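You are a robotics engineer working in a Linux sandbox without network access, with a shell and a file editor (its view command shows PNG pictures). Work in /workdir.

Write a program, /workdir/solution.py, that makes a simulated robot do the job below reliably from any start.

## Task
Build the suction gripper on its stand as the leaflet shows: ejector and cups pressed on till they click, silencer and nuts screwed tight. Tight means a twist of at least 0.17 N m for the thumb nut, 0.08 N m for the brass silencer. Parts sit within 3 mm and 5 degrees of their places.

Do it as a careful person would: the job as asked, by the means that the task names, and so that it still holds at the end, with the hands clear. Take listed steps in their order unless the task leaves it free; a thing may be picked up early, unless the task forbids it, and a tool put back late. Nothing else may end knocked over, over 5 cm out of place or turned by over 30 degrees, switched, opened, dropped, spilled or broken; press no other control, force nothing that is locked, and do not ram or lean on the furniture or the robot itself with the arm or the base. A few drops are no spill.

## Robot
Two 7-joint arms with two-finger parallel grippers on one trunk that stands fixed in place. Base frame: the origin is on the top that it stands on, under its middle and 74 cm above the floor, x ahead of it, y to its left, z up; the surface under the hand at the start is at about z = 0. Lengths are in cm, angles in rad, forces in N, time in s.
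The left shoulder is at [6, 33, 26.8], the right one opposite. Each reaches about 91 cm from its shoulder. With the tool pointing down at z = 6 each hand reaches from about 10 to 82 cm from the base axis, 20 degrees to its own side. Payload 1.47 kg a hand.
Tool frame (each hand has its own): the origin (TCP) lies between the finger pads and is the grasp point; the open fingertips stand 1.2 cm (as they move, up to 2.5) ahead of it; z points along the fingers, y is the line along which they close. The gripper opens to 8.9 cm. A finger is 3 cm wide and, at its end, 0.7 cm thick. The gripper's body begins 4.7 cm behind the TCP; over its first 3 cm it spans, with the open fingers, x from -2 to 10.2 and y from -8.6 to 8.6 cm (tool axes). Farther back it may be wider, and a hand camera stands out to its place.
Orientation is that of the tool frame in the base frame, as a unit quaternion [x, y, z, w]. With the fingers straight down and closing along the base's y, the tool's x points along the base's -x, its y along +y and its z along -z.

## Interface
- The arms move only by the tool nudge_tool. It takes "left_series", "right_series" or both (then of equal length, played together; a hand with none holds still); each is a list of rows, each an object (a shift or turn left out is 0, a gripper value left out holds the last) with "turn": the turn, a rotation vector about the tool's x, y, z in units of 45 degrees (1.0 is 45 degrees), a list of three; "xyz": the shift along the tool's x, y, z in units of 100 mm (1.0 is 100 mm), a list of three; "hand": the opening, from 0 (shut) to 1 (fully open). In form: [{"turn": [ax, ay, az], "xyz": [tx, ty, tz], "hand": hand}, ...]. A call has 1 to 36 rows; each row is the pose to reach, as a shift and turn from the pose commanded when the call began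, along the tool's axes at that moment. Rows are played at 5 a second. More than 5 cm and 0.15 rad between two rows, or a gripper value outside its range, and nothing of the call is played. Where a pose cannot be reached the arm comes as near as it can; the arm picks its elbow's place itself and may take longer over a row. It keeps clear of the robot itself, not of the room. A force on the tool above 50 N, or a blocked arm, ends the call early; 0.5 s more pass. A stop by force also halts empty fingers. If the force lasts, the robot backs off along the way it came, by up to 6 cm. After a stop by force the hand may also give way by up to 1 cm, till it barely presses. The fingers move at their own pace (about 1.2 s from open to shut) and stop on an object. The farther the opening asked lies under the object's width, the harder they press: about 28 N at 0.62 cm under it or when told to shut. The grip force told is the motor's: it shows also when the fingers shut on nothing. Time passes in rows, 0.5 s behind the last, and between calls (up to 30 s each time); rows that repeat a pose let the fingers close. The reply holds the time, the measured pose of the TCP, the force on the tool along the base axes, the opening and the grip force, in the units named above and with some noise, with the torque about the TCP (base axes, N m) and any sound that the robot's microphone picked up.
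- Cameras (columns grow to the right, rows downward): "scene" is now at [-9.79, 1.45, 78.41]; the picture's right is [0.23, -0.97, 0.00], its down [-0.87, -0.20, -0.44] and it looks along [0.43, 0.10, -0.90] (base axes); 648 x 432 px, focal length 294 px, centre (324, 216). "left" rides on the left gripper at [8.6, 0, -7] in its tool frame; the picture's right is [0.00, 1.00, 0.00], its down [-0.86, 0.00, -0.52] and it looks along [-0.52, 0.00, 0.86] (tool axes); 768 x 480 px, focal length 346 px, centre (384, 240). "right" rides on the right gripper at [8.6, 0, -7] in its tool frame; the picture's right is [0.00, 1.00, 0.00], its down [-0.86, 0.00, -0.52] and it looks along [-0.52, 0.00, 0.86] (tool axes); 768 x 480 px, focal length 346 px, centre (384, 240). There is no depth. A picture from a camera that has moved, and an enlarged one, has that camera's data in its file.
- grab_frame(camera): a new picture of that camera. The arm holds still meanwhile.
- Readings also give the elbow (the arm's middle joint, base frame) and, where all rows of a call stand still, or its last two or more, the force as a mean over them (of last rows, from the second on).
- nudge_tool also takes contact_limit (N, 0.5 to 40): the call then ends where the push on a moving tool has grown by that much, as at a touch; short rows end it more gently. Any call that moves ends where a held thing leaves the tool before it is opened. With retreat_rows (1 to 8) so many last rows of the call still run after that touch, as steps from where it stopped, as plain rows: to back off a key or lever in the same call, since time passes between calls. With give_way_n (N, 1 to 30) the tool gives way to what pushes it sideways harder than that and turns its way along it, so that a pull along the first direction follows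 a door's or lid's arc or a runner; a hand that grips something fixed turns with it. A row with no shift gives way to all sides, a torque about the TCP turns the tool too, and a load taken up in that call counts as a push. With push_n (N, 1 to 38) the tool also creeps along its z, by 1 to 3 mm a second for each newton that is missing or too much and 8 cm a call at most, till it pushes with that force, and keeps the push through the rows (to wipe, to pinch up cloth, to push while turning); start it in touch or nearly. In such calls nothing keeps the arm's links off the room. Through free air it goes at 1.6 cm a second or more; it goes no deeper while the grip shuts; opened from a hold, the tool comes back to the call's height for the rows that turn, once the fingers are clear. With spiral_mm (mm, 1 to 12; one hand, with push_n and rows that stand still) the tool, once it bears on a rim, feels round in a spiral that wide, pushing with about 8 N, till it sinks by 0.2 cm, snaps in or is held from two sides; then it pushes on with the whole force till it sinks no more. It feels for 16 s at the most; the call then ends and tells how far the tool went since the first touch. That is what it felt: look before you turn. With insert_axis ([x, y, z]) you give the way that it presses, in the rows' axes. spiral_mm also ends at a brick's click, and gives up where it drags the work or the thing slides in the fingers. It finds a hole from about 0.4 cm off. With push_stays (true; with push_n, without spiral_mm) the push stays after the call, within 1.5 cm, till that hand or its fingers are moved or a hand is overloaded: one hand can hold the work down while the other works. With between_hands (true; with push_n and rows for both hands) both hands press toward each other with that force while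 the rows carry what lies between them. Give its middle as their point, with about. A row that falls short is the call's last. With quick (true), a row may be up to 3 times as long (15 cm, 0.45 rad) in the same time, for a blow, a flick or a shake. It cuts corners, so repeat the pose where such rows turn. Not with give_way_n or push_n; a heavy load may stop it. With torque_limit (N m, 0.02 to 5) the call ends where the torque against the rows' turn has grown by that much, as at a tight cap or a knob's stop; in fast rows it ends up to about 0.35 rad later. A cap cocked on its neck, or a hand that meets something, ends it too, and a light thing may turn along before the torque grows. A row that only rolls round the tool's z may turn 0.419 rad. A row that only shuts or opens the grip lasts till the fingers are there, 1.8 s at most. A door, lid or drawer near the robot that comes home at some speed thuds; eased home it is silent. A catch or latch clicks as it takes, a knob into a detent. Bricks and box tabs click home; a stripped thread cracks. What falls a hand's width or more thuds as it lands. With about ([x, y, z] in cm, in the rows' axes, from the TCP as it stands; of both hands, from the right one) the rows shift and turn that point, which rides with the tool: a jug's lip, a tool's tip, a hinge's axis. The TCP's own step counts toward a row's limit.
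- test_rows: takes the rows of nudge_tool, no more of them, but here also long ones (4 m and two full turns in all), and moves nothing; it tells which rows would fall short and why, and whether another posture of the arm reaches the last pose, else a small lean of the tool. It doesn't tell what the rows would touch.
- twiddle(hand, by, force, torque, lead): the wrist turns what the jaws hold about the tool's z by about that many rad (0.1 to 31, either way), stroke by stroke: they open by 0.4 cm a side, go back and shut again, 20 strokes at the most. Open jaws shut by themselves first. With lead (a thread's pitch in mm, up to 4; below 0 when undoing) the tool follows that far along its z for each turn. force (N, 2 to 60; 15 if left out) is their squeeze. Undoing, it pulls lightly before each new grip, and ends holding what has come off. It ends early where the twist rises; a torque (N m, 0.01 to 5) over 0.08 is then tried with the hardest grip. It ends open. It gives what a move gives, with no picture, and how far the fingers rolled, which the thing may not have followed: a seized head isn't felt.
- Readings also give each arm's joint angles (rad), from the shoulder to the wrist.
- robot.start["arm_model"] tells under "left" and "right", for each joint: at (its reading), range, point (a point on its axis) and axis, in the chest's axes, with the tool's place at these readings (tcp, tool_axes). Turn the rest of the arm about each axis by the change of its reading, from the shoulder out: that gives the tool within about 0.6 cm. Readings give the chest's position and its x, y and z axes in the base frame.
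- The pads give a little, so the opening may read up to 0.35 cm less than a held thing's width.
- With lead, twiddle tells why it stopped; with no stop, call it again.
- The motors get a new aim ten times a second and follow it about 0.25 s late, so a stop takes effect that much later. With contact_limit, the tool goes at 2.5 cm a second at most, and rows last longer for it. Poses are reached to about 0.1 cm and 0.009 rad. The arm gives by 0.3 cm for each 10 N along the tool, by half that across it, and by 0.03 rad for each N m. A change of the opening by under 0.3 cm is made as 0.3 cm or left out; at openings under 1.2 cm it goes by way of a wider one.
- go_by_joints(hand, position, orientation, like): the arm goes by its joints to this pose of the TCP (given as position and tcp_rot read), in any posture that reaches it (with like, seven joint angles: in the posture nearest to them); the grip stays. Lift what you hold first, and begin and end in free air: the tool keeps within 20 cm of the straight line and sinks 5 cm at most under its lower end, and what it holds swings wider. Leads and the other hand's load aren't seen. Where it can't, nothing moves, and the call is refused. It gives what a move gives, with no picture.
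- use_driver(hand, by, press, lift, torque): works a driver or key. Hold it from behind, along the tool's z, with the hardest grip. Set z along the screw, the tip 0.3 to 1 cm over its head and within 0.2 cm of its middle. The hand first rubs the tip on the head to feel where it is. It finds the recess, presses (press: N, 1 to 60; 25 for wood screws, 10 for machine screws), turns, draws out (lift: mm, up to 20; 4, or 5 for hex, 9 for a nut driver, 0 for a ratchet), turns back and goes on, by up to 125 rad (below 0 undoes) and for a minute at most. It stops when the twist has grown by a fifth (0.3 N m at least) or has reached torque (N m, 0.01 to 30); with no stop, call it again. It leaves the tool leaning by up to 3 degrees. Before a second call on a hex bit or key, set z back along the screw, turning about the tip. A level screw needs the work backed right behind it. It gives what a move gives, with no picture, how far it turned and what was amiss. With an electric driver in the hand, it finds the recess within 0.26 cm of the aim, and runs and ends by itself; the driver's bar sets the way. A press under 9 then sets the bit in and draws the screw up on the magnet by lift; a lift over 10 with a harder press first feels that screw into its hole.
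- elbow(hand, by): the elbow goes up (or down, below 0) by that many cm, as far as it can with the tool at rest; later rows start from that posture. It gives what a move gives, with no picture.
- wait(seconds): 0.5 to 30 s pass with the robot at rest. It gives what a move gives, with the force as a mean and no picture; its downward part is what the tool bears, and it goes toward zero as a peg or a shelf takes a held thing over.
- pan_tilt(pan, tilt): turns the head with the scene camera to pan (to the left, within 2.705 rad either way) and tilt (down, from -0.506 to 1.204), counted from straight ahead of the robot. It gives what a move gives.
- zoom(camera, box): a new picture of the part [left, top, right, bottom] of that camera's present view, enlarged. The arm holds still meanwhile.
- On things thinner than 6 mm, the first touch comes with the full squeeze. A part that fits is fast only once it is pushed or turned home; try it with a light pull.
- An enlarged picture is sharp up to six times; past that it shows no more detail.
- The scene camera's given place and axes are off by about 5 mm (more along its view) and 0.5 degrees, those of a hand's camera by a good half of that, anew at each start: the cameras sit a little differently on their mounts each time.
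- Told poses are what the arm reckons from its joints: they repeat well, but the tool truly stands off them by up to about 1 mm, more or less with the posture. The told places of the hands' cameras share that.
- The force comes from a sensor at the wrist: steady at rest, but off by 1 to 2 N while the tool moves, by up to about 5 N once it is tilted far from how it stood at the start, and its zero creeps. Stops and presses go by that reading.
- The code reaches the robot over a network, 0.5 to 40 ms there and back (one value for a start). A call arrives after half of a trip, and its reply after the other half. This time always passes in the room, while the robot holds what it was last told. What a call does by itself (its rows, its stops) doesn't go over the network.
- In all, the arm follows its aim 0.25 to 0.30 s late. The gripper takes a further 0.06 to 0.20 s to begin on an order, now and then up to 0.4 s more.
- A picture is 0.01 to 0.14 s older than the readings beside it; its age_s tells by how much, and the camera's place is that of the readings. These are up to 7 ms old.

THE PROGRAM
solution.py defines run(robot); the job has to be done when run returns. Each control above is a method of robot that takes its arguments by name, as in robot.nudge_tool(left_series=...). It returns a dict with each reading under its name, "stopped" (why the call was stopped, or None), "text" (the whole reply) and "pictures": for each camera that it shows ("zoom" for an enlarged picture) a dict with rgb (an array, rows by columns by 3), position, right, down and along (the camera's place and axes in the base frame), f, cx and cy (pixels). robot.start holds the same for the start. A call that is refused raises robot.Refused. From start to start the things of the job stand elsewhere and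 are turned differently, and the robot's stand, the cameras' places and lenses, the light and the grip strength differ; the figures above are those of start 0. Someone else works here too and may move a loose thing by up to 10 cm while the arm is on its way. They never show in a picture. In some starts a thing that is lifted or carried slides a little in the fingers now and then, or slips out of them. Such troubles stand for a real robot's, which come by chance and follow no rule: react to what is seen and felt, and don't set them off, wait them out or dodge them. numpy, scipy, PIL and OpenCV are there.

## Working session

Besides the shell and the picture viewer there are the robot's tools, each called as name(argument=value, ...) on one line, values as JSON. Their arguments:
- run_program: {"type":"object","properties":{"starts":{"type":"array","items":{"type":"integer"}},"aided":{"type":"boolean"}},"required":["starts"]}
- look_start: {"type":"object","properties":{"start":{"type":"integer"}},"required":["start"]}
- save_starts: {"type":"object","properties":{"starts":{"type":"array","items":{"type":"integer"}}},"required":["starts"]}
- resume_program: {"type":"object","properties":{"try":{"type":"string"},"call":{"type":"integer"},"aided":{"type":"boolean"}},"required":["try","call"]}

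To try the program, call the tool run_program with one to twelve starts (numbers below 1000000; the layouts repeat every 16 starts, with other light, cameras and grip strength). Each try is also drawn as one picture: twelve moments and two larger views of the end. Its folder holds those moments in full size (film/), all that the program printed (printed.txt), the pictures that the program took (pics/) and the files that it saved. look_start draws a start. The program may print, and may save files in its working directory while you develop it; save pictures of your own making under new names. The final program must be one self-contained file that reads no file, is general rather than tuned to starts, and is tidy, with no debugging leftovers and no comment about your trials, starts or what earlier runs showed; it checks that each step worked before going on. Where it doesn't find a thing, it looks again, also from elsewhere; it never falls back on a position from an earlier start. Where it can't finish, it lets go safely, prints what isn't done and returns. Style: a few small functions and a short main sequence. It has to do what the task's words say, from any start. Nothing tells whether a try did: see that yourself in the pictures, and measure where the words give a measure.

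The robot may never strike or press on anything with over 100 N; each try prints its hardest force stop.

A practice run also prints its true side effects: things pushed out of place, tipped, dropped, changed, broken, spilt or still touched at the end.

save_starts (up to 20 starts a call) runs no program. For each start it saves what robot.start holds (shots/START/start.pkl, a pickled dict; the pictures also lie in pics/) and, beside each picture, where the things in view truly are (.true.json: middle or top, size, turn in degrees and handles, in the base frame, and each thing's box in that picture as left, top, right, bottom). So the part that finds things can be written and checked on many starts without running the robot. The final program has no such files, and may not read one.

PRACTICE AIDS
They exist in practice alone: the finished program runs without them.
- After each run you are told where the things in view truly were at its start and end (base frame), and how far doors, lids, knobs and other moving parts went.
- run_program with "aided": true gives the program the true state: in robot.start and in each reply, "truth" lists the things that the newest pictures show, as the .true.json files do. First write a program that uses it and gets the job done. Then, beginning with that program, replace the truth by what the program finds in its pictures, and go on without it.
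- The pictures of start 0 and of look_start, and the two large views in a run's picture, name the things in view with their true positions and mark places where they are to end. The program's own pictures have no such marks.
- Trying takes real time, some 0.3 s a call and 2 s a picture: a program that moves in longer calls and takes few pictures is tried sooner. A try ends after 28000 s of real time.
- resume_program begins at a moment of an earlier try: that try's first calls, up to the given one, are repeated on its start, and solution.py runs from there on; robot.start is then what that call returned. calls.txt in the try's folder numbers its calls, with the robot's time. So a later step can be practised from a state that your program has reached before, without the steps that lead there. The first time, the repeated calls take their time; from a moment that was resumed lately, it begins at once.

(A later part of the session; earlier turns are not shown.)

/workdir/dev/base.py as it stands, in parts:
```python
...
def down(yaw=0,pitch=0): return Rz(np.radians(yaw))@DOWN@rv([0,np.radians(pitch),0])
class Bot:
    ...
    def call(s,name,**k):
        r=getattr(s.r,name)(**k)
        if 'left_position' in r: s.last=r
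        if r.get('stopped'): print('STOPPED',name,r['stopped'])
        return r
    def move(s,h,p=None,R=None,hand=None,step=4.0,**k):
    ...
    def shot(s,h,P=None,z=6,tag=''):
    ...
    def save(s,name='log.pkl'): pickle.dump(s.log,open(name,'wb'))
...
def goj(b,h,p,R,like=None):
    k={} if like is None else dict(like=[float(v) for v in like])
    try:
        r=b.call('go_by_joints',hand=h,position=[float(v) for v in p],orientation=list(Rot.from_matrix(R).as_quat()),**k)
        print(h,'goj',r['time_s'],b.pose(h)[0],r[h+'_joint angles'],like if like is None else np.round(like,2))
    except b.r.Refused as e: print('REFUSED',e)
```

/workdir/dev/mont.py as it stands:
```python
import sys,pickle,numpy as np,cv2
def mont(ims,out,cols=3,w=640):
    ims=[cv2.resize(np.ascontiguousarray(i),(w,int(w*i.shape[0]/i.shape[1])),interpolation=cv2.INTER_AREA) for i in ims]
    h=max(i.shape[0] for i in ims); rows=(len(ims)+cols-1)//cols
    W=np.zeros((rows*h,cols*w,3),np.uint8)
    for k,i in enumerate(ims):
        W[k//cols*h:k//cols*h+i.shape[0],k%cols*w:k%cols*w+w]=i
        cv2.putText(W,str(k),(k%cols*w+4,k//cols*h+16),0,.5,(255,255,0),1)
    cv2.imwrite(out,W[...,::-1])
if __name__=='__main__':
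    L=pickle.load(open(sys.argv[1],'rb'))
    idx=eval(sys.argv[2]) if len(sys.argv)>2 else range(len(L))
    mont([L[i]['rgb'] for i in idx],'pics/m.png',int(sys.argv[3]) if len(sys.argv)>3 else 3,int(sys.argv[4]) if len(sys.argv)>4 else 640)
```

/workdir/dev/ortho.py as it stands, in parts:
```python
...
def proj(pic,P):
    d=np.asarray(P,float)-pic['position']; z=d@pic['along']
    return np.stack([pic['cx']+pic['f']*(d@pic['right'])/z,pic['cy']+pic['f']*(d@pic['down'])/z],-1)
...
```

View /workdir/pics/m.png

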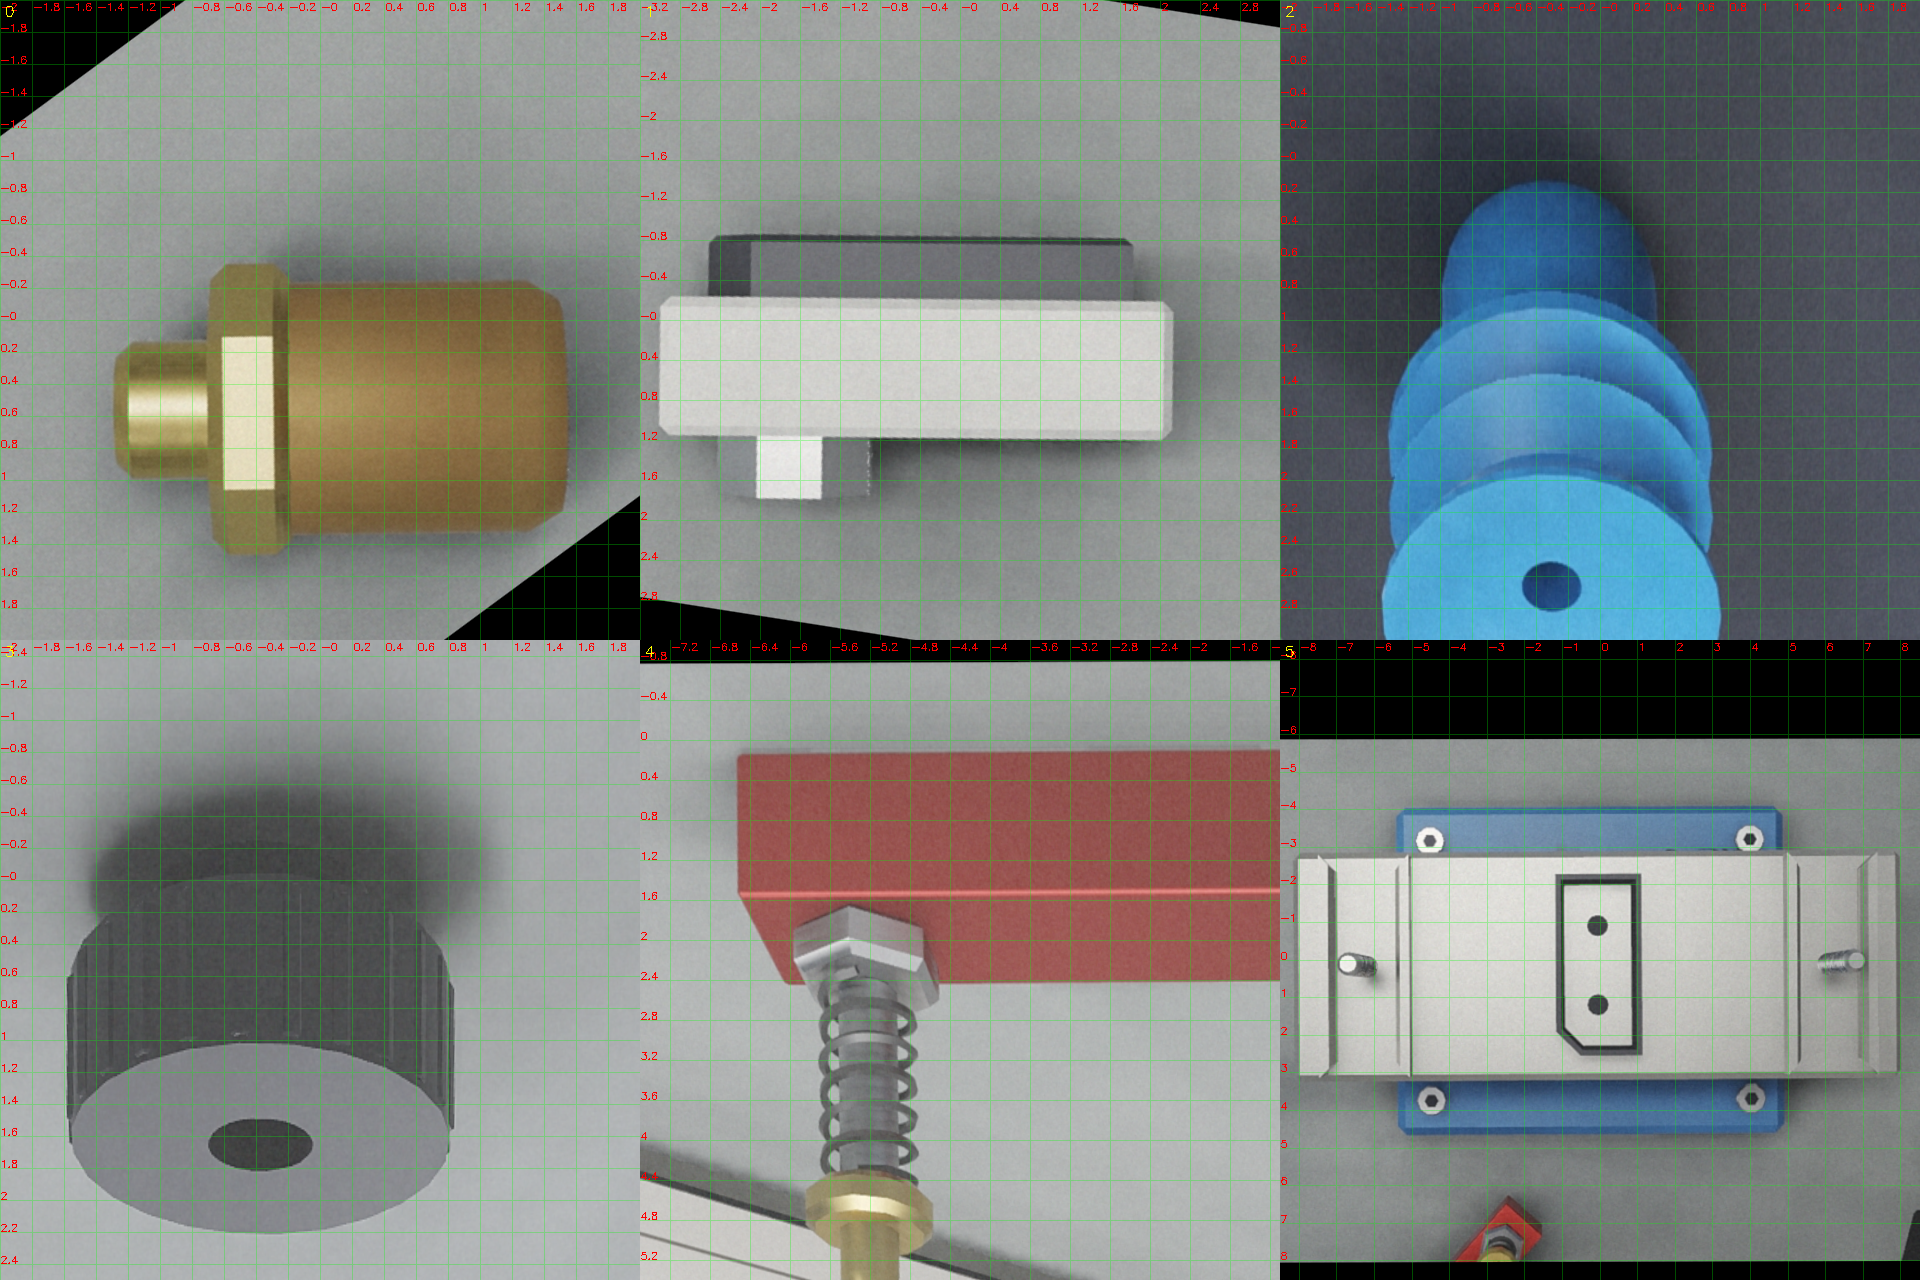

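```bash
cd /workdir; cat > dev/s0_head.py <<'E'
"""Builds the suction gripper on its stand, in the leaflet's order.

Every part is found by fitting a model of its shape to the pictures. A part that does not stand
upright is passed from one hand to the other to turn it. Lengths are in cm; poses are 4 x 4 matrices.
"""
from dataclasses import dataclass
from itertools import product

import cv2
import numpy as np
from scipy.spatial.transform import Rotation

X, Y, Z = np.eye(3)
HANDS = ("left", "right")


class Trouble(Exception):
    """A step did not work."""


# ---------------------------------------------------------------- poses

def unit(v):
    return v / (np.linalg.norm(v, axis=-1, keepdims=True) + 1e-12)


def pose(at=(0, 0, 0), axes=np.eye(3)):
    T = np.eye(4)
    T[:3, :3], T[:3, 3] = axes, at
    return T


def turn(axis, degrees):
    return pose(axes=Rotation.from_rotvec(np.radians(degrees) * axis).as_matrix())


def step(v):
    """The pose of a shift v[:3] and a rotation vector v[3:]."""
    return pose(v[:3], cv2.Rodrigues(np.array(v[3:6], float))[0])


def between(A, B):
    """The shift and rotation vector that lead from A to B, in A's axes."""
    D = inv(A) @ B
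    return np.r_[D[:3, 3], Rotation.from_matrix(D[:3, :3]).as_rotvec()]


def inv(T):
    return pose(-T[:3, 3] @ T[:3, :3], T[:3, :3].T)


def apply(T, points):
    return np.asarray(points) @ T[:3, :3].T + T[:3, 3]


def degrees_between(a, b):
    return np.degrees(np.arccos(np.clip(unit(a) @ unit(b), -1, 1)))

E
cat > dev/s1_mesh.py <<'E'

# ---------------------------------------------------------------- shapes

BLUE, RED, BRASS, DARK, LIGHT, STEEL = range(6)


def disc(x=0.0, y=0.0, sides=24, phase=0.0):
    """An outline is its corners and the ways that they move as it grows."""
    a = (np.arange(sides) + phase) * 2 * np.pi / sides
    return np.tile([x, y], (sides, 1)), np.c_[np.cos(a), np.sin(a)]


def rect(half_x, half_y, x=0.0, y=0.0, key=0.0):
    corners = [(half_x, half_y), (-half_x, half_y), (-half_x, -half_y)]
    corners += [(half_x - key, -half_y), (half_x, key - half_y)] if key else [(half_x, -half_y)]
    corners = np.array(corners) + (x, y)
    after = unit(np.roll(corners, -1, 0) - corners) @ [[0, -1], [1, 0]]
    before = np.roll(after, 1, 0)
    return corners, (after + before) / (1 + (after * before).sum(1, keepdims=True))


class Shape:
    """Triangles and edge points of pieces (outline, profile of (growth, z), colour[, colour on top])."""

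    def __init__(self, pieces, spacing):
        triangles, colours, edges = [], [], []
        for (corners, ways), profile, *colour in pieces:
            rings = [np.c_[corners + grow * ways, np.full(len(ways), z)] for grow, z in profile]
            V = np.array([0 * rings[0] + rings[0].mean(0), *rings, 0 * rings[-1] + rings[-1].mean(0)])
            W = np.roll(V, -1, 1)
            N = unit(np.cross(W[1:] - V[:-1], V[1:] - W[:-1]))
            bands = np.concatenate([np.stack([V[:-1], W[:-1], W[1:]], 2), np.stack([V[:-1], W[1:], V[1:]], 2)], 1)
            triangles.append(bands.reshape(-1, 3, 3))
            colours.append(np.repeat([colour[0]] * len(profile) + [colour[-1]], bands.shape[1]))
            edges.append(np.stack([V[1:-1], W[1:-1], N[:-1], N[1:]], 2).reshape(-1, 4, 3))
            edges.append(np.stack([V[1:-2], V[2:-1], np.roll(N, 1, 1)[1:-1], N[1:-1]], 2).reshape(-1, 4, 3))
        triangles, edges = np.concatenate(triangles), np.concatenate(edges)
        area = np.linalg.norm(np.cross(triangles[:, 1] - triangles[:, 0], triangles[:, 2] - triangles[:, 0]), axis=1)
        self.triangles, self.colours = triangles[area > 1e-6], np.concatenate(colours)[area > 1e-6]
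        self.corners = np.unique(self.triangles.reshape(-1, 3), axis=0)
        self.middle = (self.corners.min(0) + self.corners.max(0)) / 2
        self.radius = np.linalg.norm(self.corners - self.middle, axis=1).max()
        self.mark_edges(edges, spacing)

    def mark_edges(self, edges, spacing, counts=None):
        way = edges[:, 1] - edges[:, 0]
        length = np.linalg.norm(way, axis=1)
        counts = np.maximum(1, np.round(length / spacing)).astype(int)
        i = np.repeat(np.arange(len(edges)), counts)
        along = np.concatenate([(np.arange(n) + 0.5) / n for n in counts])
        self.points, self.tangents = edges[i, 0] + along[:, None] * way[i], unit(way)[i]
        self.lengths, self.normals = (length / counts)[i], edges[i, 2:]
        self.sharp = (self.normals[:, 0] * self.normals[:, 1]).sum(1) < 0.85

    def cast(self, T, rays):
        """Depth and colour where the camera's rays first meet the shape at T (camera frame); -1 for none."""
        a, b, c = apply(T, self.triangles).transpose(1, 0, 2)
        normal = np.cross(b - a, c - a)
        offset = (normal * a).sum(1)
        front = offset < 0
        a, b, c = a[front], b[front], c[front]
        inside = (rays @ np.cross(a, b).T <= 0) & (rays @ np.cross(b, c).T <= 0) & (rays @ np.cross(c, a).T <= 0)
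        ray, face = np.nonzero(inside)
        depths = offset[front][face] / (rays[ray] * normal[front][face]).sum(1)
        order = np.argsort(-depths)
        depth, colour = np.full(len(rays), np.inf), np.full(len(rays), -1)
        depth[ray[order]], colour[ray[order]] = depths[order], self.colours[front][face[order]]
        return depth, colour

    def edges_seen(self, T):
        """Indices of the outline and crease points that the camera sees."""
        facing = ((self.points - inv(T)[:3, 3])[:, None] * self.normals).sum(2) < 0
        i = np.nonzero(np.where(self.sharp, facing.any(1), facing[:, 0] != facing[:, 1]))[0]
        p = apply(T, self.points[i])
        return i[self.cast(T, p / p[:, 2:])[0] > p[:, 2] - 0.04]

E
cat > dev/s3_view.py <<'E'

# ---------------------------------------------------------------- seeing

class View:
    """A picture, with its camera's pose as told and the shapes known to stand in the way."""

    def __init__(self, picture, white, mount=np.eye(4)):
        self.rgb = picture["rgb"].astype(np.float32) / np.float32(white)
        self.f, self.centre = picture["f"], np.array([picture["cx"], picture["cy"]]) - 0.5
        axes = np.c_[picture["right"], picture["down"], picture["along"]]
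        self.told = pose(picture["position"], Rotation.from_matrix(axes).as_matrix())
        self.camera = self.told @ mount
        self.screens, self.blurs = [], {}

    def pixels(self, points):
        return self.f * points[..., :2] / points[..., 2:] + self.centre

    def rays(self, pixels):
        return np.c_[(pixels - self.centre) / self.f, np.ones(len(pixels))]

    def shows(self, points):
        """Which points of the camera's frame are in the picture and not behind a screen."""
        uv = self.pixels(points)
        ok = (points[:, 2] > 1) & (uv > 3).all(1) & (uv < np.array(self.rgb.shape[1::-1]) - 4).all(1)
        for shape, T in self.screens:
            ok &= shape.cast(inv(self.camera) @ T, points / points[:, 2:])[0] > points[:, 2]
        return ok

    def blurred(self, sigma):
        sigma = 2 ** (round(2 * np.log2(max(sigma, 1))) / 2)
        if sigma not in self.blurs:
            self.blurs[sigma] = cv2.GaussianBlur(np.log(self.rgb + 0.2), (0, 0), sigma)
        return self.blurs[sigma]

    def edges(self, shape, T):
        """Index, pixel, picture normal and length (cm across the view) of the shape's visible edge points."""
        i = shape.edges_seen(T)
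        i = i[self.shows(apply(T, shape.points[i]))]
        p = apply(T, shape.points[i])
        uv = self.pixels(p)
        way = (self.pixels(p + 0.01 * shape.tangents[i] @ T[:3, :3].T) - uv) * 100 * p[:, 2:] / self.f
        return i, uv, unit(way) @ [[0, 1], [-1, 0]], shape.lengths[i] * np.linalg.norm(way, axis=1)

    def match(self, shape, T, reach):
        """For each visible edge point, the best edge of the picture within reach (cm) and its weight."""
        i, uv, normal, length = self.edges(shape, T)
        if len(i) == 0:
            return i, uv, normal, length, length
        reach = max(3.0, reach * self.f / apply(T, shape.middle)[2])
        sigma, across = max(1.0, reach / 8), np.linspace(-reach, reach, 25)
        spots = uv[:, None] + across[:, None] * normal[:, None]

        def read(shift):
            q = (spots + sigma * shift[:, None]).astype(np.float32)
            return cv2.remap(self.blurred(sigma), q[..., 0], q[..., 1], cv2.INTER_LINEAR, None, cv2.BORDER_REPLICATE)

        side = normal @ [[0, 1], [-1, 0]]
        a, b, c, d = (read(s * normal + 1.5 * t * side) for s, t in product((1, -1), repeat=2))
        rise = np.linalg.norm(a + b - c - d, axis=2) - np.linalg.norm(a - b + c - d, axis=2)
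        peak = (rise[:, 1:-1] >= rise[:, :-2]) & (rise[:, 1:-1] > rise[:, 2:])
        strength = np.maximum(rise[:, 1:-1] - 0.03, 0) * peak
        strength = strength / (strength + 0.12)
        k = (strength * np.exp(-1.5 * (across[1:-1] / reach) ** 2)).argmax(1)
        row = np.arange(len(i))
        lo, mid, hi = (rise[row, k + j] for j in range(3))
        found = across[k + 1] + np.clip((hi - lo) / (4 * mid - 2 * lo - 2 * hi + 1e-9), -1, 1) * reach / 12
        return i, uv + found[:, None] * normal, normal, length, strength[row, k]


def adjust(shape, views, place, spread, reaches):
    """Finds the numbers x for which the shape's edges meet those of the pictures.

    place(x) gives the shape's pose in each view's camera frame, spread how far each number may be from 0.
    Returns x, the share of the edges that were met, and their length beyond what chance would meet."""
    x = np.zeros(len(spread))
    for reach in reaches:
        matches = [view.match(shape, T, reach) for view, T in zip(views, place(x))]
        length, strength = (np.concatenate([m[k] for m in matches]) for k in (3, 4))

        def misses(x):
            points = [apply(T, shape.points[m[0]]) for T, m in zip(place(x), matches)]
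            return np.concatenate([((v.pixels(p) - m[1]) * m[2]).sum(1) * p[:, 2] / v.f
                                   for v, p, m in zip(views, points, matches)])

        miss = misses(x)
        J = np.array([(misses(x + d) - miss) / 1e-4 for d in 1e-4 * np.eye(len(x))]).T
        change = 0 * x
        for width in reach * np.array([1, 0.5, 0.3, 0.25]):
            near = 1 / (1 + ((miss + J @ change) / width) ** 2)
            weighted = J.T * length * strength * near ** 2 / width ** 2
            change = -np.linalg.solve(weighted @ J + np.diag(np.power(spread, -2.0)), weighted @ miss + x / spread / spread)
        x = x + change
    met = (length * strength * near).sum()
    return x, met / (length.sum() + 1e-9), met - 0.2 * length.sum()

E
cat > dev/models0.py <<'E'
D0=dict(
 stand=dict(bx=5.5,by=6.5,bz=1.0,bc=.15,top=6.9,px=3.0,py=8.0,pt=1.0,pc=.12,sx=2.22,sy=.87,key=.42,wall=.18,sh=.6,dx=1.05,dr=.27,stud=6.2,sr=.3,stz=2.4,scx=4.3,scy=5.3,scr=.45,scz=.15,sci=.22),
 ejector=dict(fx=2.2,fy=.85,key=.4,fz=.7,bx=2.6,by=1.1,bz=2.1,c=.1,px=1.25,pr=.82,pz=2.7,pi=.5,dx=-1.3,dhx=.8,dhy=.75),
 silencer=dict(sr=.42,sc=.09,sz=.6,hr=.92,hc=.09,hz=1.1,br=.79,tz=2.8,tc=.25,tr=.63),
 cup=dict(nr=.66,nz=.8,r1=1.0,z1=1.1,v1=.7,y1=1.35,r2=1.0,z2=1.6,v2=.7,y2=1.85,r3=1.08,z3=2.2,hr=.19,hz=2.0),
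 nut=dict(cr=.8,cz=.4,r=1.2,z=1.5,hr=.33),
 arm=dict(hx=6.1,hy=.7,z=1.4,hr=.33,p=5.2,nr=.7,nz=.3,cz=4.1,cr=.6,ct=.3,br=.26,tz=5.1,tc=.15,tr=.17),
 holder=dict(hx=8.5,hy=8.0,z=.8,c=.12))
def pieces(k,d):
    class O: pass
    o=O(); o.__dict__.update(d); d=o
    if k=='stand':
        t=d.top
        P=[(rect(d.bx,d.by),[(0,0),(0,d.bz-d.bc),(-d.bc,d.bz)],BLUE),
           (disc(),[(2.3,d.bz),(2.3,t-d.pt)],BLUE),
           (rect(d.px,d.py),[(0,t-d.pt),(0,t-d.pc),(-d.pc,t)],STEEL),
           (rect(d.sx,d.sy,key=d.key),[(d.wall,t),(d.wall,t+d.sh),(0,t+d.sh),(0,t+.001)],DARK,STEEL)]
        for s in (1,-1):
            P+=[(disc(s*d.dx),[(d.dr,t+.002),(d.dr,t+.004)],DARK),(disc(0,s*d.stud),[(d.sr,t),(d.sr,t+d.stz-.1),(d.sr-.1,t+d.stz)],STEEL)]
            for u in (1,-1): P+=[(disc(s*d.scx,u*d.scy),[(d.scr,d.bz),(d.scr-.03,d.bz+d.scz),(d.sci,d.bz+d.scz)],STEEL,DARK)]
        return P
    if k=='ejector':
        return [(rect(d.fx,d.fy,key=d.key),[(0,0),(0,d.fz)],DARK),
          (rect(d.bx,d.by),[(-d.c,d.fz),(0,d.fz+d.c),(0,d.bz-d.c),(-d.c,d.bz)],LIGHT),
          (disc(d.px,0,8,.5),[(d.pr,d.bz),(d.pr,d.pz),(d.pi,d.pz),(d.pi,d.bz+.01)],STEEL),
          (rect(d.dhx,d.dhy,d.dx),[(0,d.bz),(0,d.bz+.02)],DARK)]
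    if k=='silencer':
        return [(disc(),[(d.sr-d.sc,0),(d.sr,d.sc),(d.sr,d.sz)],BRASS),
          (disc(sides=6),[(d.hr-d.hc,d.sz),(d.hr,d.sz+d.hc),(d.hr,d.hz-d.hc),(d.hr-d.hc,d.hz)],BRASS),
          (disc(),[(d.br,d.hz),(d.br,d.tz-d.tc),(d.tr,d.tz)],BRASS)]
    if k=='cup':
        return [(disc(),[(d.nr,0),(d.nr,d.nz),(d.r1,d.z1),(d.v1,d.y1),(d.r2,d.z2),(d.v2,d.y2),(d.r3,d.z3),(d.hr,d.hz)],BLUE,DARK)]
    if k=='nut':
        return [(disc(),[(d.cr,0),(d.cr,d.cz),(d.r,d.cz),(d.r,d.z),(d.hr,d.z)],DARK)]
    if k=='arm':
        P=[(rect(d.hx,d.hy),[(0,0),(0,d.z)],RED),(disc(),[(d.hr,d.z),(d.hr,d.z+.002)],DARK)]
        for s in (1,-1):
            P+=[(disc(s*d.p,sides=6),[(d.nr,d.z),(d.nr,d.z+d.nz)],STEEL),(disc(s*d.p,sides=12),[(.3,d.z+d.nz),(.3,d.cz)],STEEL),
                (disc(s*d.p),[(d.cr,d.cz),(d.cr,d.cz+d.ct-.08),(d.cr-.08,d.cz+d.ct),(d.br,d.cz+d.ct),(d.br,d.tz-d.tc),(d.tr,d.tz)],BRASS)]
        return P
    if k=='holder':
        return [(rect(d.hx,d.hy),[(0,0),(0,d.z-d.c),(-d.c,d.z)],DARK)]
E
cat > dev/calib.py <<'E'
import pickle,sys,json,os
for f in ('s0_head','s1_mesh','s3_view','models0'): exec(open(f'/workdir/dev/{f}.py').read())
from mont import mont
class Fixed(Shape):
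    counts=None
    def __init__(s,p,sp,counts=None): s.counts=counts; super().__init__(p,sp)
    def mark_edges(s,edges,spacing):
        way=edges[:,1]-edges[:,0]; length=np.linalg.norm(way,axis=1)
        if s.counts is None: s.counts=np.maximum(1,np.round(length/spacing)).astype(int)
        counts=s.counts; i=np.repeat(np.arange(len(edges)),counts)
        along=np.concatenate([(np.arange(n)+.5)/n for n in counts])
        s.points,s.tangents=edges[i,0]+along[:,None]*way[i],unit(way)[i]
        s.lengths,s.normals=(length/counts)[i],edges[i,2:]
        s.sharp=(s.normals[:,0]*s.normals[:,1]).sum(1)<.85
def draw(v,shape,T,white=130):
    im=np.clip(v.rgb*white,0,255).astype(np.uint8).copy()
    i,uv,n,l=v.edges(shape,inv(v.camera)@T)
    for p in uv: cv2.circle(im,(int(p[0]*16),int(p[1]*16)),20,(0,255,0),-1,cv2.LINE_AA,4)
    return im
def bundle(k,d,T,views,free,reaches,mount=True,sp=.15,ps=(1,1,1,.2,.2,.2),ds=.1):
    d=dict(d); M=inv(views[0].told)@views[0].camera
    for reach in reaches:
        S=Fixed(pieces(k,d),sp)
        ms=[v.match(S,inv(v.told@M)@T,reach) for v in views]
        def res(S,T,M):
            out=[]
            for v,m in zip(views,ms):
                p=apply(inv(v.told@M)@T,S.points[m[0]]); out.append(((v.pixels(p)-m[1])*m[2]).sum(1)*p[:,2]/v.f)
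            return np.concatenate(out)
        r=res(S,T,M); e=1e-4
        J=[(res(S,T@step(x),M)-r)/e for x in e*np.eye(6)]+[(res(S,T,M@step(x))-r)/e for x in e*np.eye(6)]
        J+=[(res(Fixed(pieces(k,{**d,f:d[f]+e}),sp,S.counts),T,M)-r)/e for f in free]
        J=np.array(J).T; w0=np.concatenate([m[3]*m[4] for m in ms]); c=np.zeros(J.shape[1])
        spread=np.r_[ps,[.3]*3+[.005]*3 if mount else [1e-6]*6,[ds]*len(free)]
        for width in reach*np.array([1,.5,.3,.25]):
            near=1/(1+((r+J@c)/width)**2); W=J.T*w0*near**2/width**2
            c=-np.linalg.solve(W@J+np.diag(spread**-2.),W@r)
        T=T@step(c[:6]); M=M@step(c[6:12])
        for f,x in zip(free,c[12:]): d[f]+=x
    for v in views: v.camera=v.told@M
    print(k,'share',round((w0*near).sum()/sum(m[3].sum() for m in ms),2),'med',np.median(np.abs(r+J@c)[w0>0]).round(4),'T',between(np.eye(4),T).round(3),'M',between(np.eye(4),M).round(4))
    if free: print({f:round(float(d[f]),3) for f in free})
    return d,T,M
E
cat > dev/c1.py <<'E'
from calib import *
L=pickle.load(open('runs/005_start0/log.pkl','rb'))
M=step([-.35,0,0,0,0,0])
V=[View(L[i],130,M) for i in range(15)]
d=D0['stand']; T=pose((25.4,14.45,0))
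d,T,M=bundle('stand',d,T,V,[],[.5,.4,.3,.3,.2,.2],sp=.3)
d,T,M=bundle('stand',d,T,V,list(d),[.4,.4,.3,.3,.3,.2,.2,.2,.15,.15,.1,.1,.07,.05,.05,.04],sp=.3,ps=(1,1,1e-5,.1,.1,.1),ds=.2)
pickle.dump((d,T,M),open('dev/stand.pkl','wb'))
S=Shape(pieces('stand',d),.15)
mont([draw(V[i],S,T) for i in (0,3,6,7,12,13)],'pics/m.png',3,640)
E
PYTHONPATH=dev python3 dev/c1.py
```

```text
Traceback (most recent call last):
  File "/workdir/dev/c1.py", line 1, in <module>
    from calib import *
  File "/workdir/dev/calib.py", line 2, in <module>
    for f in ('s0_head','s1_mesh','s3_view','models0'): exec(open(f'/workdir/dev/{f}.py').read())
                                                        ~~~~^^^^^^^^^^^^^^^^^^^^^^^^^^^^^^^^^^^^^
  File "<string>", line 9, in <module>
ModuleNotFoundError: No module named 'cv2'
```

View /workdir/pics/m.png

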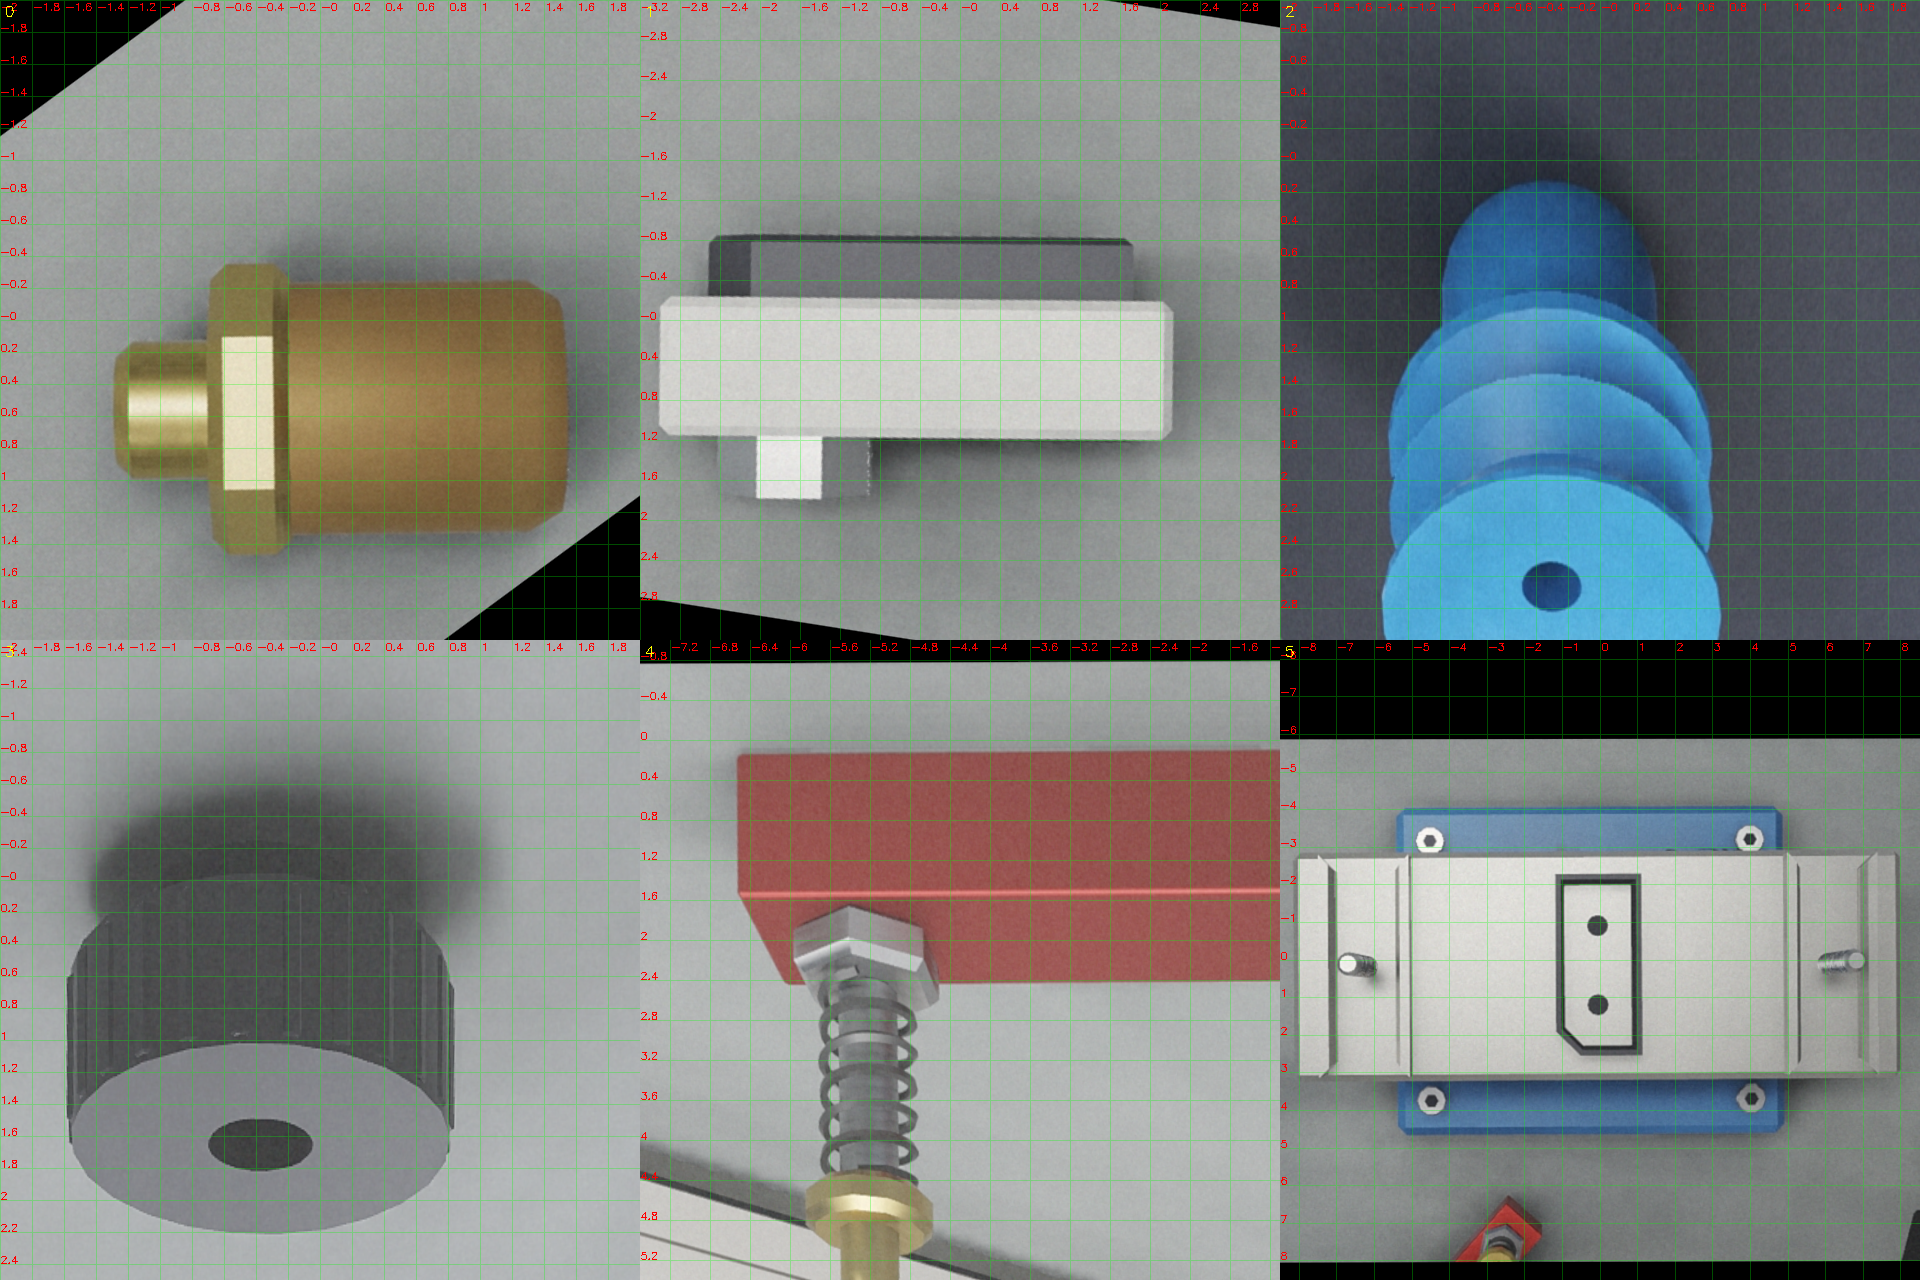

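```bash
cd /workdir; time python3 dev/c1.py
```

```text
stand share 0.42 med 0.0417 T [ 2.5122e+01  1.4933e+01 -6.2800e-01 -1.0000e-03  7.0000e-03  3.0000e-03] M [ 0.1347 -0.2892  0.886   0.0041  0.0054  0.0052]
stand share 0.3 med 0.0124 T [ 2.5024e+01  1.5079e+01 -6.2800e-01  1.0000e-03 -2.0000e-03  9.0000e-03] M [ 1.730e-02 -5.615e-01 -7.876e-01 -2.900e-03  1.200e-02  4.000e-04]
{'bx': 5.626, 'by': 6.949, 'bz': 1.066, 'bc': -0.003, 'top': 6.836, 'px': 3.263, 'py': 8.649, 'pt': 1.013, 'pc': 0.204, 'sx': 2.273, 'sy': 0.951, 'key': 0.509, 'wall': 0.242, 'sh': 0.586, 'dx': 1.12, 'dr': 0.293, 'stud': 6.516, 'sr': 0.298, 'stz': 2.542, 'scx': 4.412, 'scy': 5.469, 'scr': 0.464, 'scz': 0.017, 'sci': 0.22}
real	0m5.177s
user	0m8.964s
sys	0m0.420s
```

```bash
cd /workdir; cat > dev/c0.py <<'E'
from calib import *
from scipy.optimize import least_squares
np.set_printoptions(suppress=True,precision=3,linewidth=150)
L=pickle.load(open('runs/005_start0/log.pkl','rb'))
obs=dict(dot1=[(0,353,143),(3,355,153),(6,393,216),(12,378,243)],dot2=[(0,353,203),(3,353,208),(6,340,241),(12,320,243)],
studR=[(0,161,172),(3,159,221),(6,270,118),(12,359,183)],studL=[(0,551,170),(3,556,219),(6,450,383),(12,346,375)],
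sc1=[(0,224,77),(3,211,18),(6,390,7),(12,468,46)],sc2=[(0,469,76),(3,489,17),(6,500,210),(12,438,220)],sc3=[(0,225,276),(12,232,46)],sock=[(0,386,241),(3,386,248),(6,324,286),(12,284,273)])
V={i:View(L[i],130) for i in (0,3,6,12)}
def f(x):
    M=step(x[:6]); r=list(x[:3]/.3)+list(x[3:6]/.005)
    for k,o in enumerate(obs.values()):
        for i,u,v in o: r+=list(V[i].pixels(apply(inv(V[i].told@M),x[6+3*k:9+3*k]))-(np.array([u,v])*1.2))
    return np.array(r)
s=least_squares(f,np.r_[np.zeros(6),np.tile([25,14,5],len(obs))],loss='soft_l1')
print(s.x[:6]); print(dict(zip(obs,s.x[6:].reshape(-1,3)))); print(s.fun.round(1))
E
python3 dev/c0.py
```

```text
[ 0.037 -0.461 -0.067 -0.002  0.01   0.001]
{'dot1': array([24.002, 15.   ,  6.298]), 'dot2': array([26.172, 14.991,  6.328]), 'studR': array([25.143,  8.635,  8.722]), 'studL': array([25.057, 21.319,  8.696]), 'sc1': array([20.888,  9.733,  1.339]), 'sc2': array([20.772, 20.208,  1.307]), 'sc3': array([29.385,  9.78 ,  1.373]), 'sock': array([27.504, 16.139,  6.908])}
[ 0.1 -1.5 -0.2 -0.4  2.   0.2  0.9 -0.9 -0.3  0.9 -0.4  0.3  0.5 -0.9  0.5 -0.2 -0.4  0.1 -0.4  0.7  0.6 -0.6  0.5 -0.3 -0.7 -1.  -1.8  1.6  0.3
 -0.1  0.6 -0.4 -3.3 -1.4 -0.2  3.4 -0.7 -0.1  0.1  0.5  0.1  0.9  0.8 -0.4  0.3 -0.2  0.3 -0.8 -0.7  0.1  0.7  0.3 -6.1 -0.3 -0.   0.8  0.6 -0.
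  1.3  0.1 -2.2  0.1 -0.3  1.7  1.6 -1. ]
```

```bash
cd /workdir; sed -i 's/^import pickle,sys,json,os/import pickle,sys,json,os\nos.environ["OPENBLAS_NUM_THREADS"]="1"\nimport numpy as np; np.set_printoptions(suppress=True,precision=3,linewidth=170)/' dev/calib.py; cat > dev/c1.py <<'E'
from calib import *
L=pickle.load(open('runs/005_start0/log.pkl','rb'))
M=step([.037,-.461,-.067,-.002,.01,.001])
V=[View(L[i],130,M) for i in range(15)]
d=dict(D0['stand'],top=6.3,stud=6.34,dx=1.08,sx=2.25,sy=.92,key=.48,wall=.2,px=3.15,py=8.3,scx=4.25,scy=5.25,bx=5.4,by=6.5,bz=1.1); T=pose((25.09,14.99,0))@turn(Z,.4)
d,T,M=bundle('stand',d,T,V,list(d),[.3,.3,.3,.2,.2,.2,.15,.15,.1,.1,.07,.05,.05,.04],sp=.3,ps=(1,1,1e-5,.1,.1,.1),ds=.1)
pickle.dump((d,T,M),open('dev/stand.pkl','wb'))
S=Shape(pieces('stand',d),.15)
mont([draw(V[i],S,T) for i in (0,3,6,7,12,13)],'pics/m.png',3,640)
E
python3 dev/c1.py
```

```text
stand share 0.31 med 0.0123 T [25.033 15.072 -0.    -0.    -0.002  0.006] M [ 0.118 -0.569 -0.751 -0.003  0.008  0.003]
{'bx': 5.59, 'by': 6.594, 'bz': 0.62, 'bc': 0.002, 'top': 6.208, 'px': 3.258, 'py': 8.639, 'pt': 1.013, 'pc': 0.203, 'sx': 2.268, 'sy': 0.948, 'key': 0.506, 'wall': 0.243, 'sh': 0.585, 'dx': 1.118, 'dr': 0.294, 'stud': 6.512, 'sr': 0.3, 'stz': 2.534, 'scx': 4.364, 'scy': 5.379, 'scr': 0.485, 'scz': 0.496, 'sci': 0.22}
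```

View /workdir/pics/m.png

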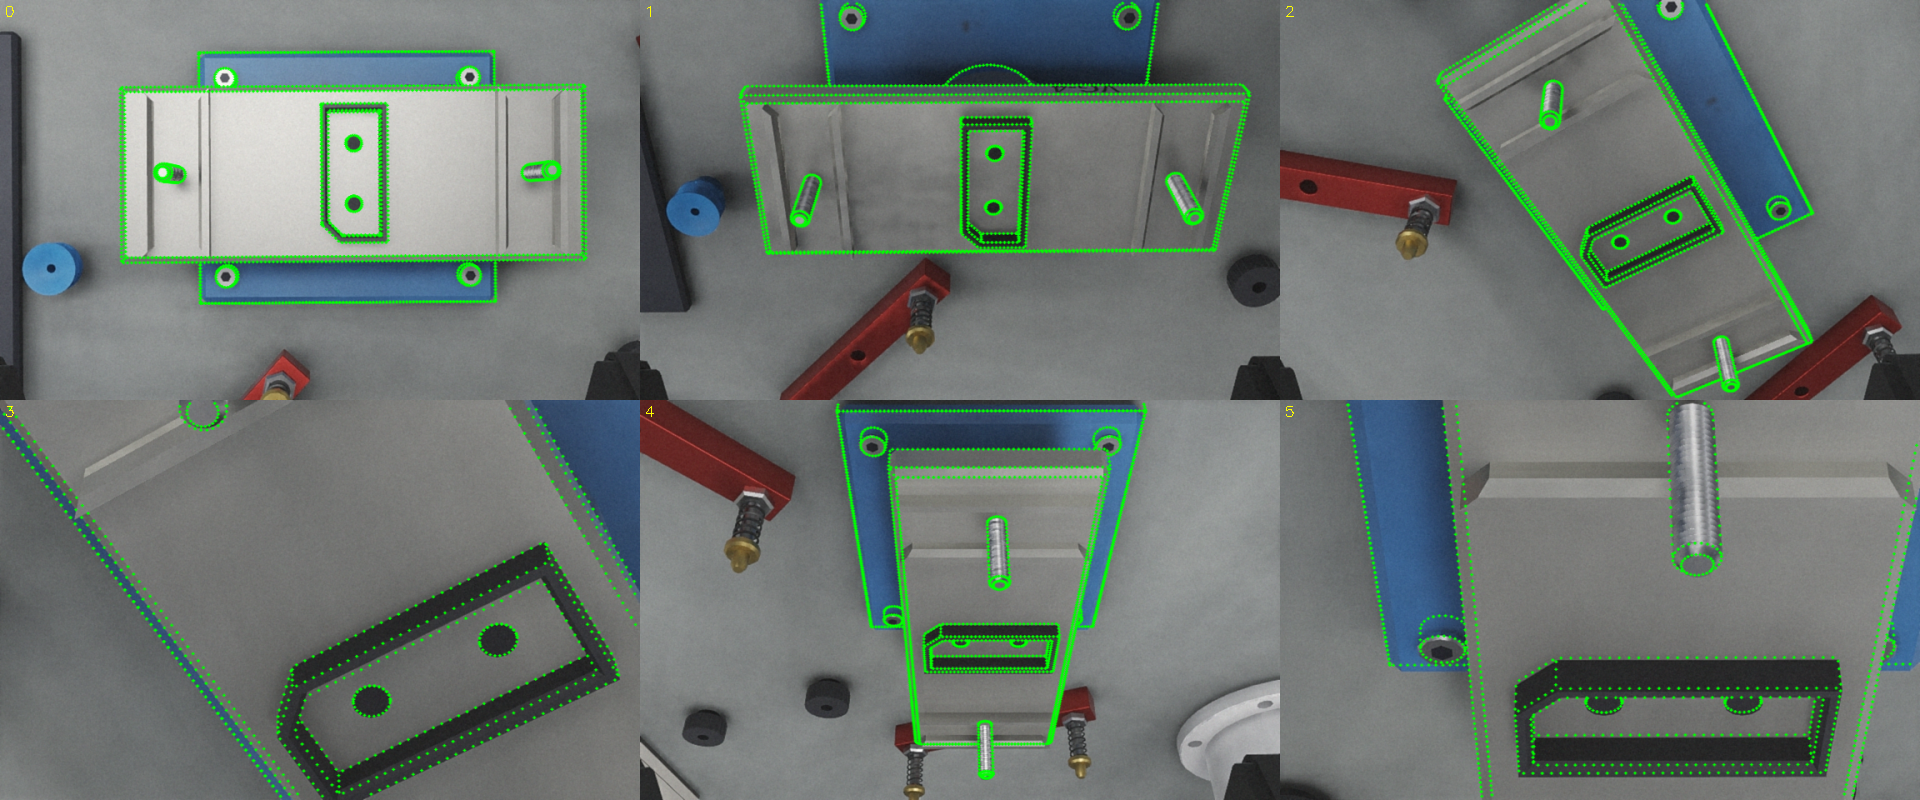

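```bash
cd /workdir; cat > dev/e4.py <<'E'
def run(robot):
    b=Bot(robot)
    b.move('left',[36,45,32])
    b.move('right',[36,-45,32])
    b.shot
    b.log.append(dict(b.call('zoom',camera='scene',box=[216,150,432,294])['pictures']['zoom'],tag='scene',hand='scene'))
    P=np.array([34.5,-7.5,6])
    for h,s in (('right',-1),('left',1)):
        for p,yaw,pitch,z in [([38,-8,20],0,31,2),([38,-8,40],0,31,4),([25,-20,25],0,15,2.5),([25,6,25],0,15,2.5),([25,-7,16],0,0,1.5),([34,-7+s*7,22],-90*s,0,2.5)]:
            if yaw:
                b.move(h,[34,s*15,25],down(0)); goj(b,h,p,down(yaw,pitch))
            else: b.move(h,p,down(yaw,pitch))
            b.shot(h,P,z,'stand')
        b.move(h,[34,s*20,28]); goj(b,h,[36,45*s,32],down(0))
    h='left'
    def look(P,tag,z,views,dist=20):
        b.move(h,[b.pose(h)[0][0],b.pose(h)[0][1],24])
        for yaw,pitch in views:
            R=down(yaw,pitch); c=np.array(P)-R@np.array([-.518,0,.8555])*dist
            p=c-R@[8.6,0,-7]
            b.move(h,[b.pose(h)[0][0],b.pose(h)[0][1],24]); goj(b,h,[p[0],p[1],24],R); b.move(h,p,R); b.shot(h,P,z,tag)
    look([40,22.4,.8],'nut',6,[(0,0),(-60,-42),(-120,-42)],23)
    look([43,5.8,1.1],'cup',6,[(0,31),(-60,-38),(-120,-42)],24)
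    look([24,13.3,2.6],'arm',3,[(0,31),(-90,-30),(-160,-20)],25)
    look([25.5,-2.5,1.1],'cupflip',6,[(0,31),(-45,-30),(-90,-20)],24)
    b.move(h,[34,20,28]); goj(b,h,[36,45,32],down(0))
    h='right'
    look([47.1,-24.4,1.1],'ej',4,[(0,31),(-23,-20),(67,-20),(-70,-20),(130,0)],20)
    look([29.9,-31.5,1],'holder',2,[(0,31),(90,0)],28)
    b.save()
E
cat dev/base.py dev/e4.py > solution.py
```

```text
(no output)
```

run_program(starts=[1])

```text
start 1: the program ran to its end; ended at 175 s after 117 calls; force stops 0; side effects: none; picture: runs/007_start1/film.png
truly, at the start (base frame, cm): cup arm middle [43.8, -5.7, 2.6], turned 2.0 degrees; cup arm middle [24.0, 13.3, 2.6], turned -170.0 degrees; thumb nut middle [45.6, 15.1, 0.8], turned 72.0 degrees; suction cup middle [22.2, -6.9, 1.1], turned 110.0 degrees; suction cup middle [43.0, 5.8, 1.1], turned -15.0 degrees; thumb nut middle [40.0, 22.4, 0.8], turned -94.0 degrees; suction cup middle [25.5, -2.5, 1.1], turned -68.0 degrees; suction cup middle [34.7, -36.6, 1.9], turned -120.0 degrees; vacuum ejector middle [47.1, -24.4, 1.1], turned -23.0 degrees; brass silencer middle [29.8, -15.4, 0.8], turned -150.0 degrees; cup holder middle [29.9, -31.5, 0.7], turned -83.0 degrees; leaflet middle [69.6, -1.2, 13.3], turned -90.0 degrees
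truly, at the end (base frame, cm): cup arm middle [43.8, -5.7, 2.6], turned 2.0 degrees; cup arm middle [24.0, 13.3, 2.6], turned -170.0 degrees; thumb nut middle [45.6, 15.1, 0.8], turned 72.0 degrees; suction cup middle [22.2, -6.9, 1.1], turned 110.0 degrees; suction cup middle [43.0, 5.8, 1.1], turned -15.0 degrees; thumb nut middle [40.0, 22.4, 0.8], turned -94.0 degrees; suction cup middle [25.5, -2.5, 1.1], turned -68.0 degrees; suction cup middle [34.7, -36.6, 1.9], turned -120.0 degrees; vacuum ejector middle [47.1, -24.4, 1.1], turned -23.0 degrees; brass silencer middle [29.8, -15.4, 0.8], turned -150.0 degrees; cup holder middle [29.9, -31.5, 0.7], turned -83.0 degrees
right goj 23.5 [ 34.   -13.94  21.99] [-0.841, -1.171, 1.026, 2.398, 0.909, 1.609, 1.347] None
right goj 26.4 [ 36.04 -45.06  32.01] [-1.607, -0.909, 0.78, 2.222, 0.592, 1.642, 2.131] None
left goj 46.6 [3.401e+01 1.000e-02 2.204e+01] [-0.754, -0.857, 1.286, 2.122, 0.824, 1.407, 1.796] None
left goj 50.4 [35.99 45.05 31.99] [-1.306, -0.723, 0.649, 2.244, 0.41, 1.517, 2.328] None
left goj 53.8 [36.68 22.39 24.02] [-1.471, -1.67, 0.857, 2.337, 1.101, 2.138, 2.374] None
left goj 59.0 [34.52 31.86 24.01] [-0.152, -0.855, -0.297, 2.833, 0.576, 1.086, 1.468] None
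left goj 63.7 [45.5  31.84 24.  ] [-0.244, 0.134, -0.031, 1.913, 0.49, 1.66, 0.667] None
left goj 71.4 [46.73  5.82 24.04] [-0.194, 0.679, 0.979, 1.363, -0.18, 1.777, -2.361] None
left goj 78.9 [37.32 15.7  24.05] [-0.309, -0.867, 0.524, 2.777, 1.145, 1.025, 1.644] None
left goj 83.6 [48.93 16.17 23.98] [-0.01, 0.185, 0.072, 1.874, 0.634, 1.487, 0.918] None
left goj 91.7 [27.66 13.33 23.96] [0.99, -0.248, -0.435, 2.248, 0.188, 1.578, -2.592] None
left goj 98.5 [23.94 24.27 23.99] [-0.447, -1.145, 0.169, 2.838, 0.635, 1.653, 1.164] None
left goj 102.4 [32.45 16.36 23.95] [0.339, -0.333, 0.047, 2.327, 0.244, 1.422, 0.653] None
left goj 109.5 [29.12 -2.47 24.04] [0.293, 0.148, 0.52, 1.868, 0.314, 1.531, -2.398] None
left goj 113.8 [18.3   4.64 24.01] [1.457, -0.998, -0.15, 2.906, -0.545, 0.84, -2.29] None
left goj 119.5 [25.46  5.74 24.01] [-0.101, -0.237, 0.688, 2.218, -2.604, -0.979, -1.264] None
left goj 125.3 [36.04 45.02 32.02] [-2.142, -0.475, 1.304, 1.826, -2.679, -1.464, -0.918] None
right goj 129.2 [ 50.86 -24.4   24.01] [-2.196, -1.34, 1.253, 1.325, 1.075, 2.398, 2.503] None
right goj 137.3 [ 42.45 -22.36  24.07] [-1.499, 0.969, 2.217, 2.466, -1.077, 1.426, -1.578] None
right goj 145.1 [ 45.18 -29.03  24.05] [-2.019, 0.756, 2.124, 2.417, -0.403, 0.998, 2.353] None
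right goj 152.4 [ 45.41 -19.55  24.04] [-1.241, 0.51, 1.95, 2.142, -0.787, 1.449, -0.923] None
right goj 158.3 [ 48.29 -25.75  23.99] [-1.763, 0.339, 2.044, 2.149, -0.326, 1.171, 1.309] None
right goj 166.5 [ 33.56 -31.44  24.05] [-1.34, 1.314, 2.005, 2.115, -0.637, 2.1, -2.079] None
right goj 173.9 [ 29.92 -37.34  24.02] [-2.108, 1.326, 2.393, 2.601, -0.731, 1.73, 2.238] None
```

```bash
cd /workdir; python3 dev/mont.py runs/007_start1/log.pkl "range(0,32)" 6 320
```

```text
(no output)
```

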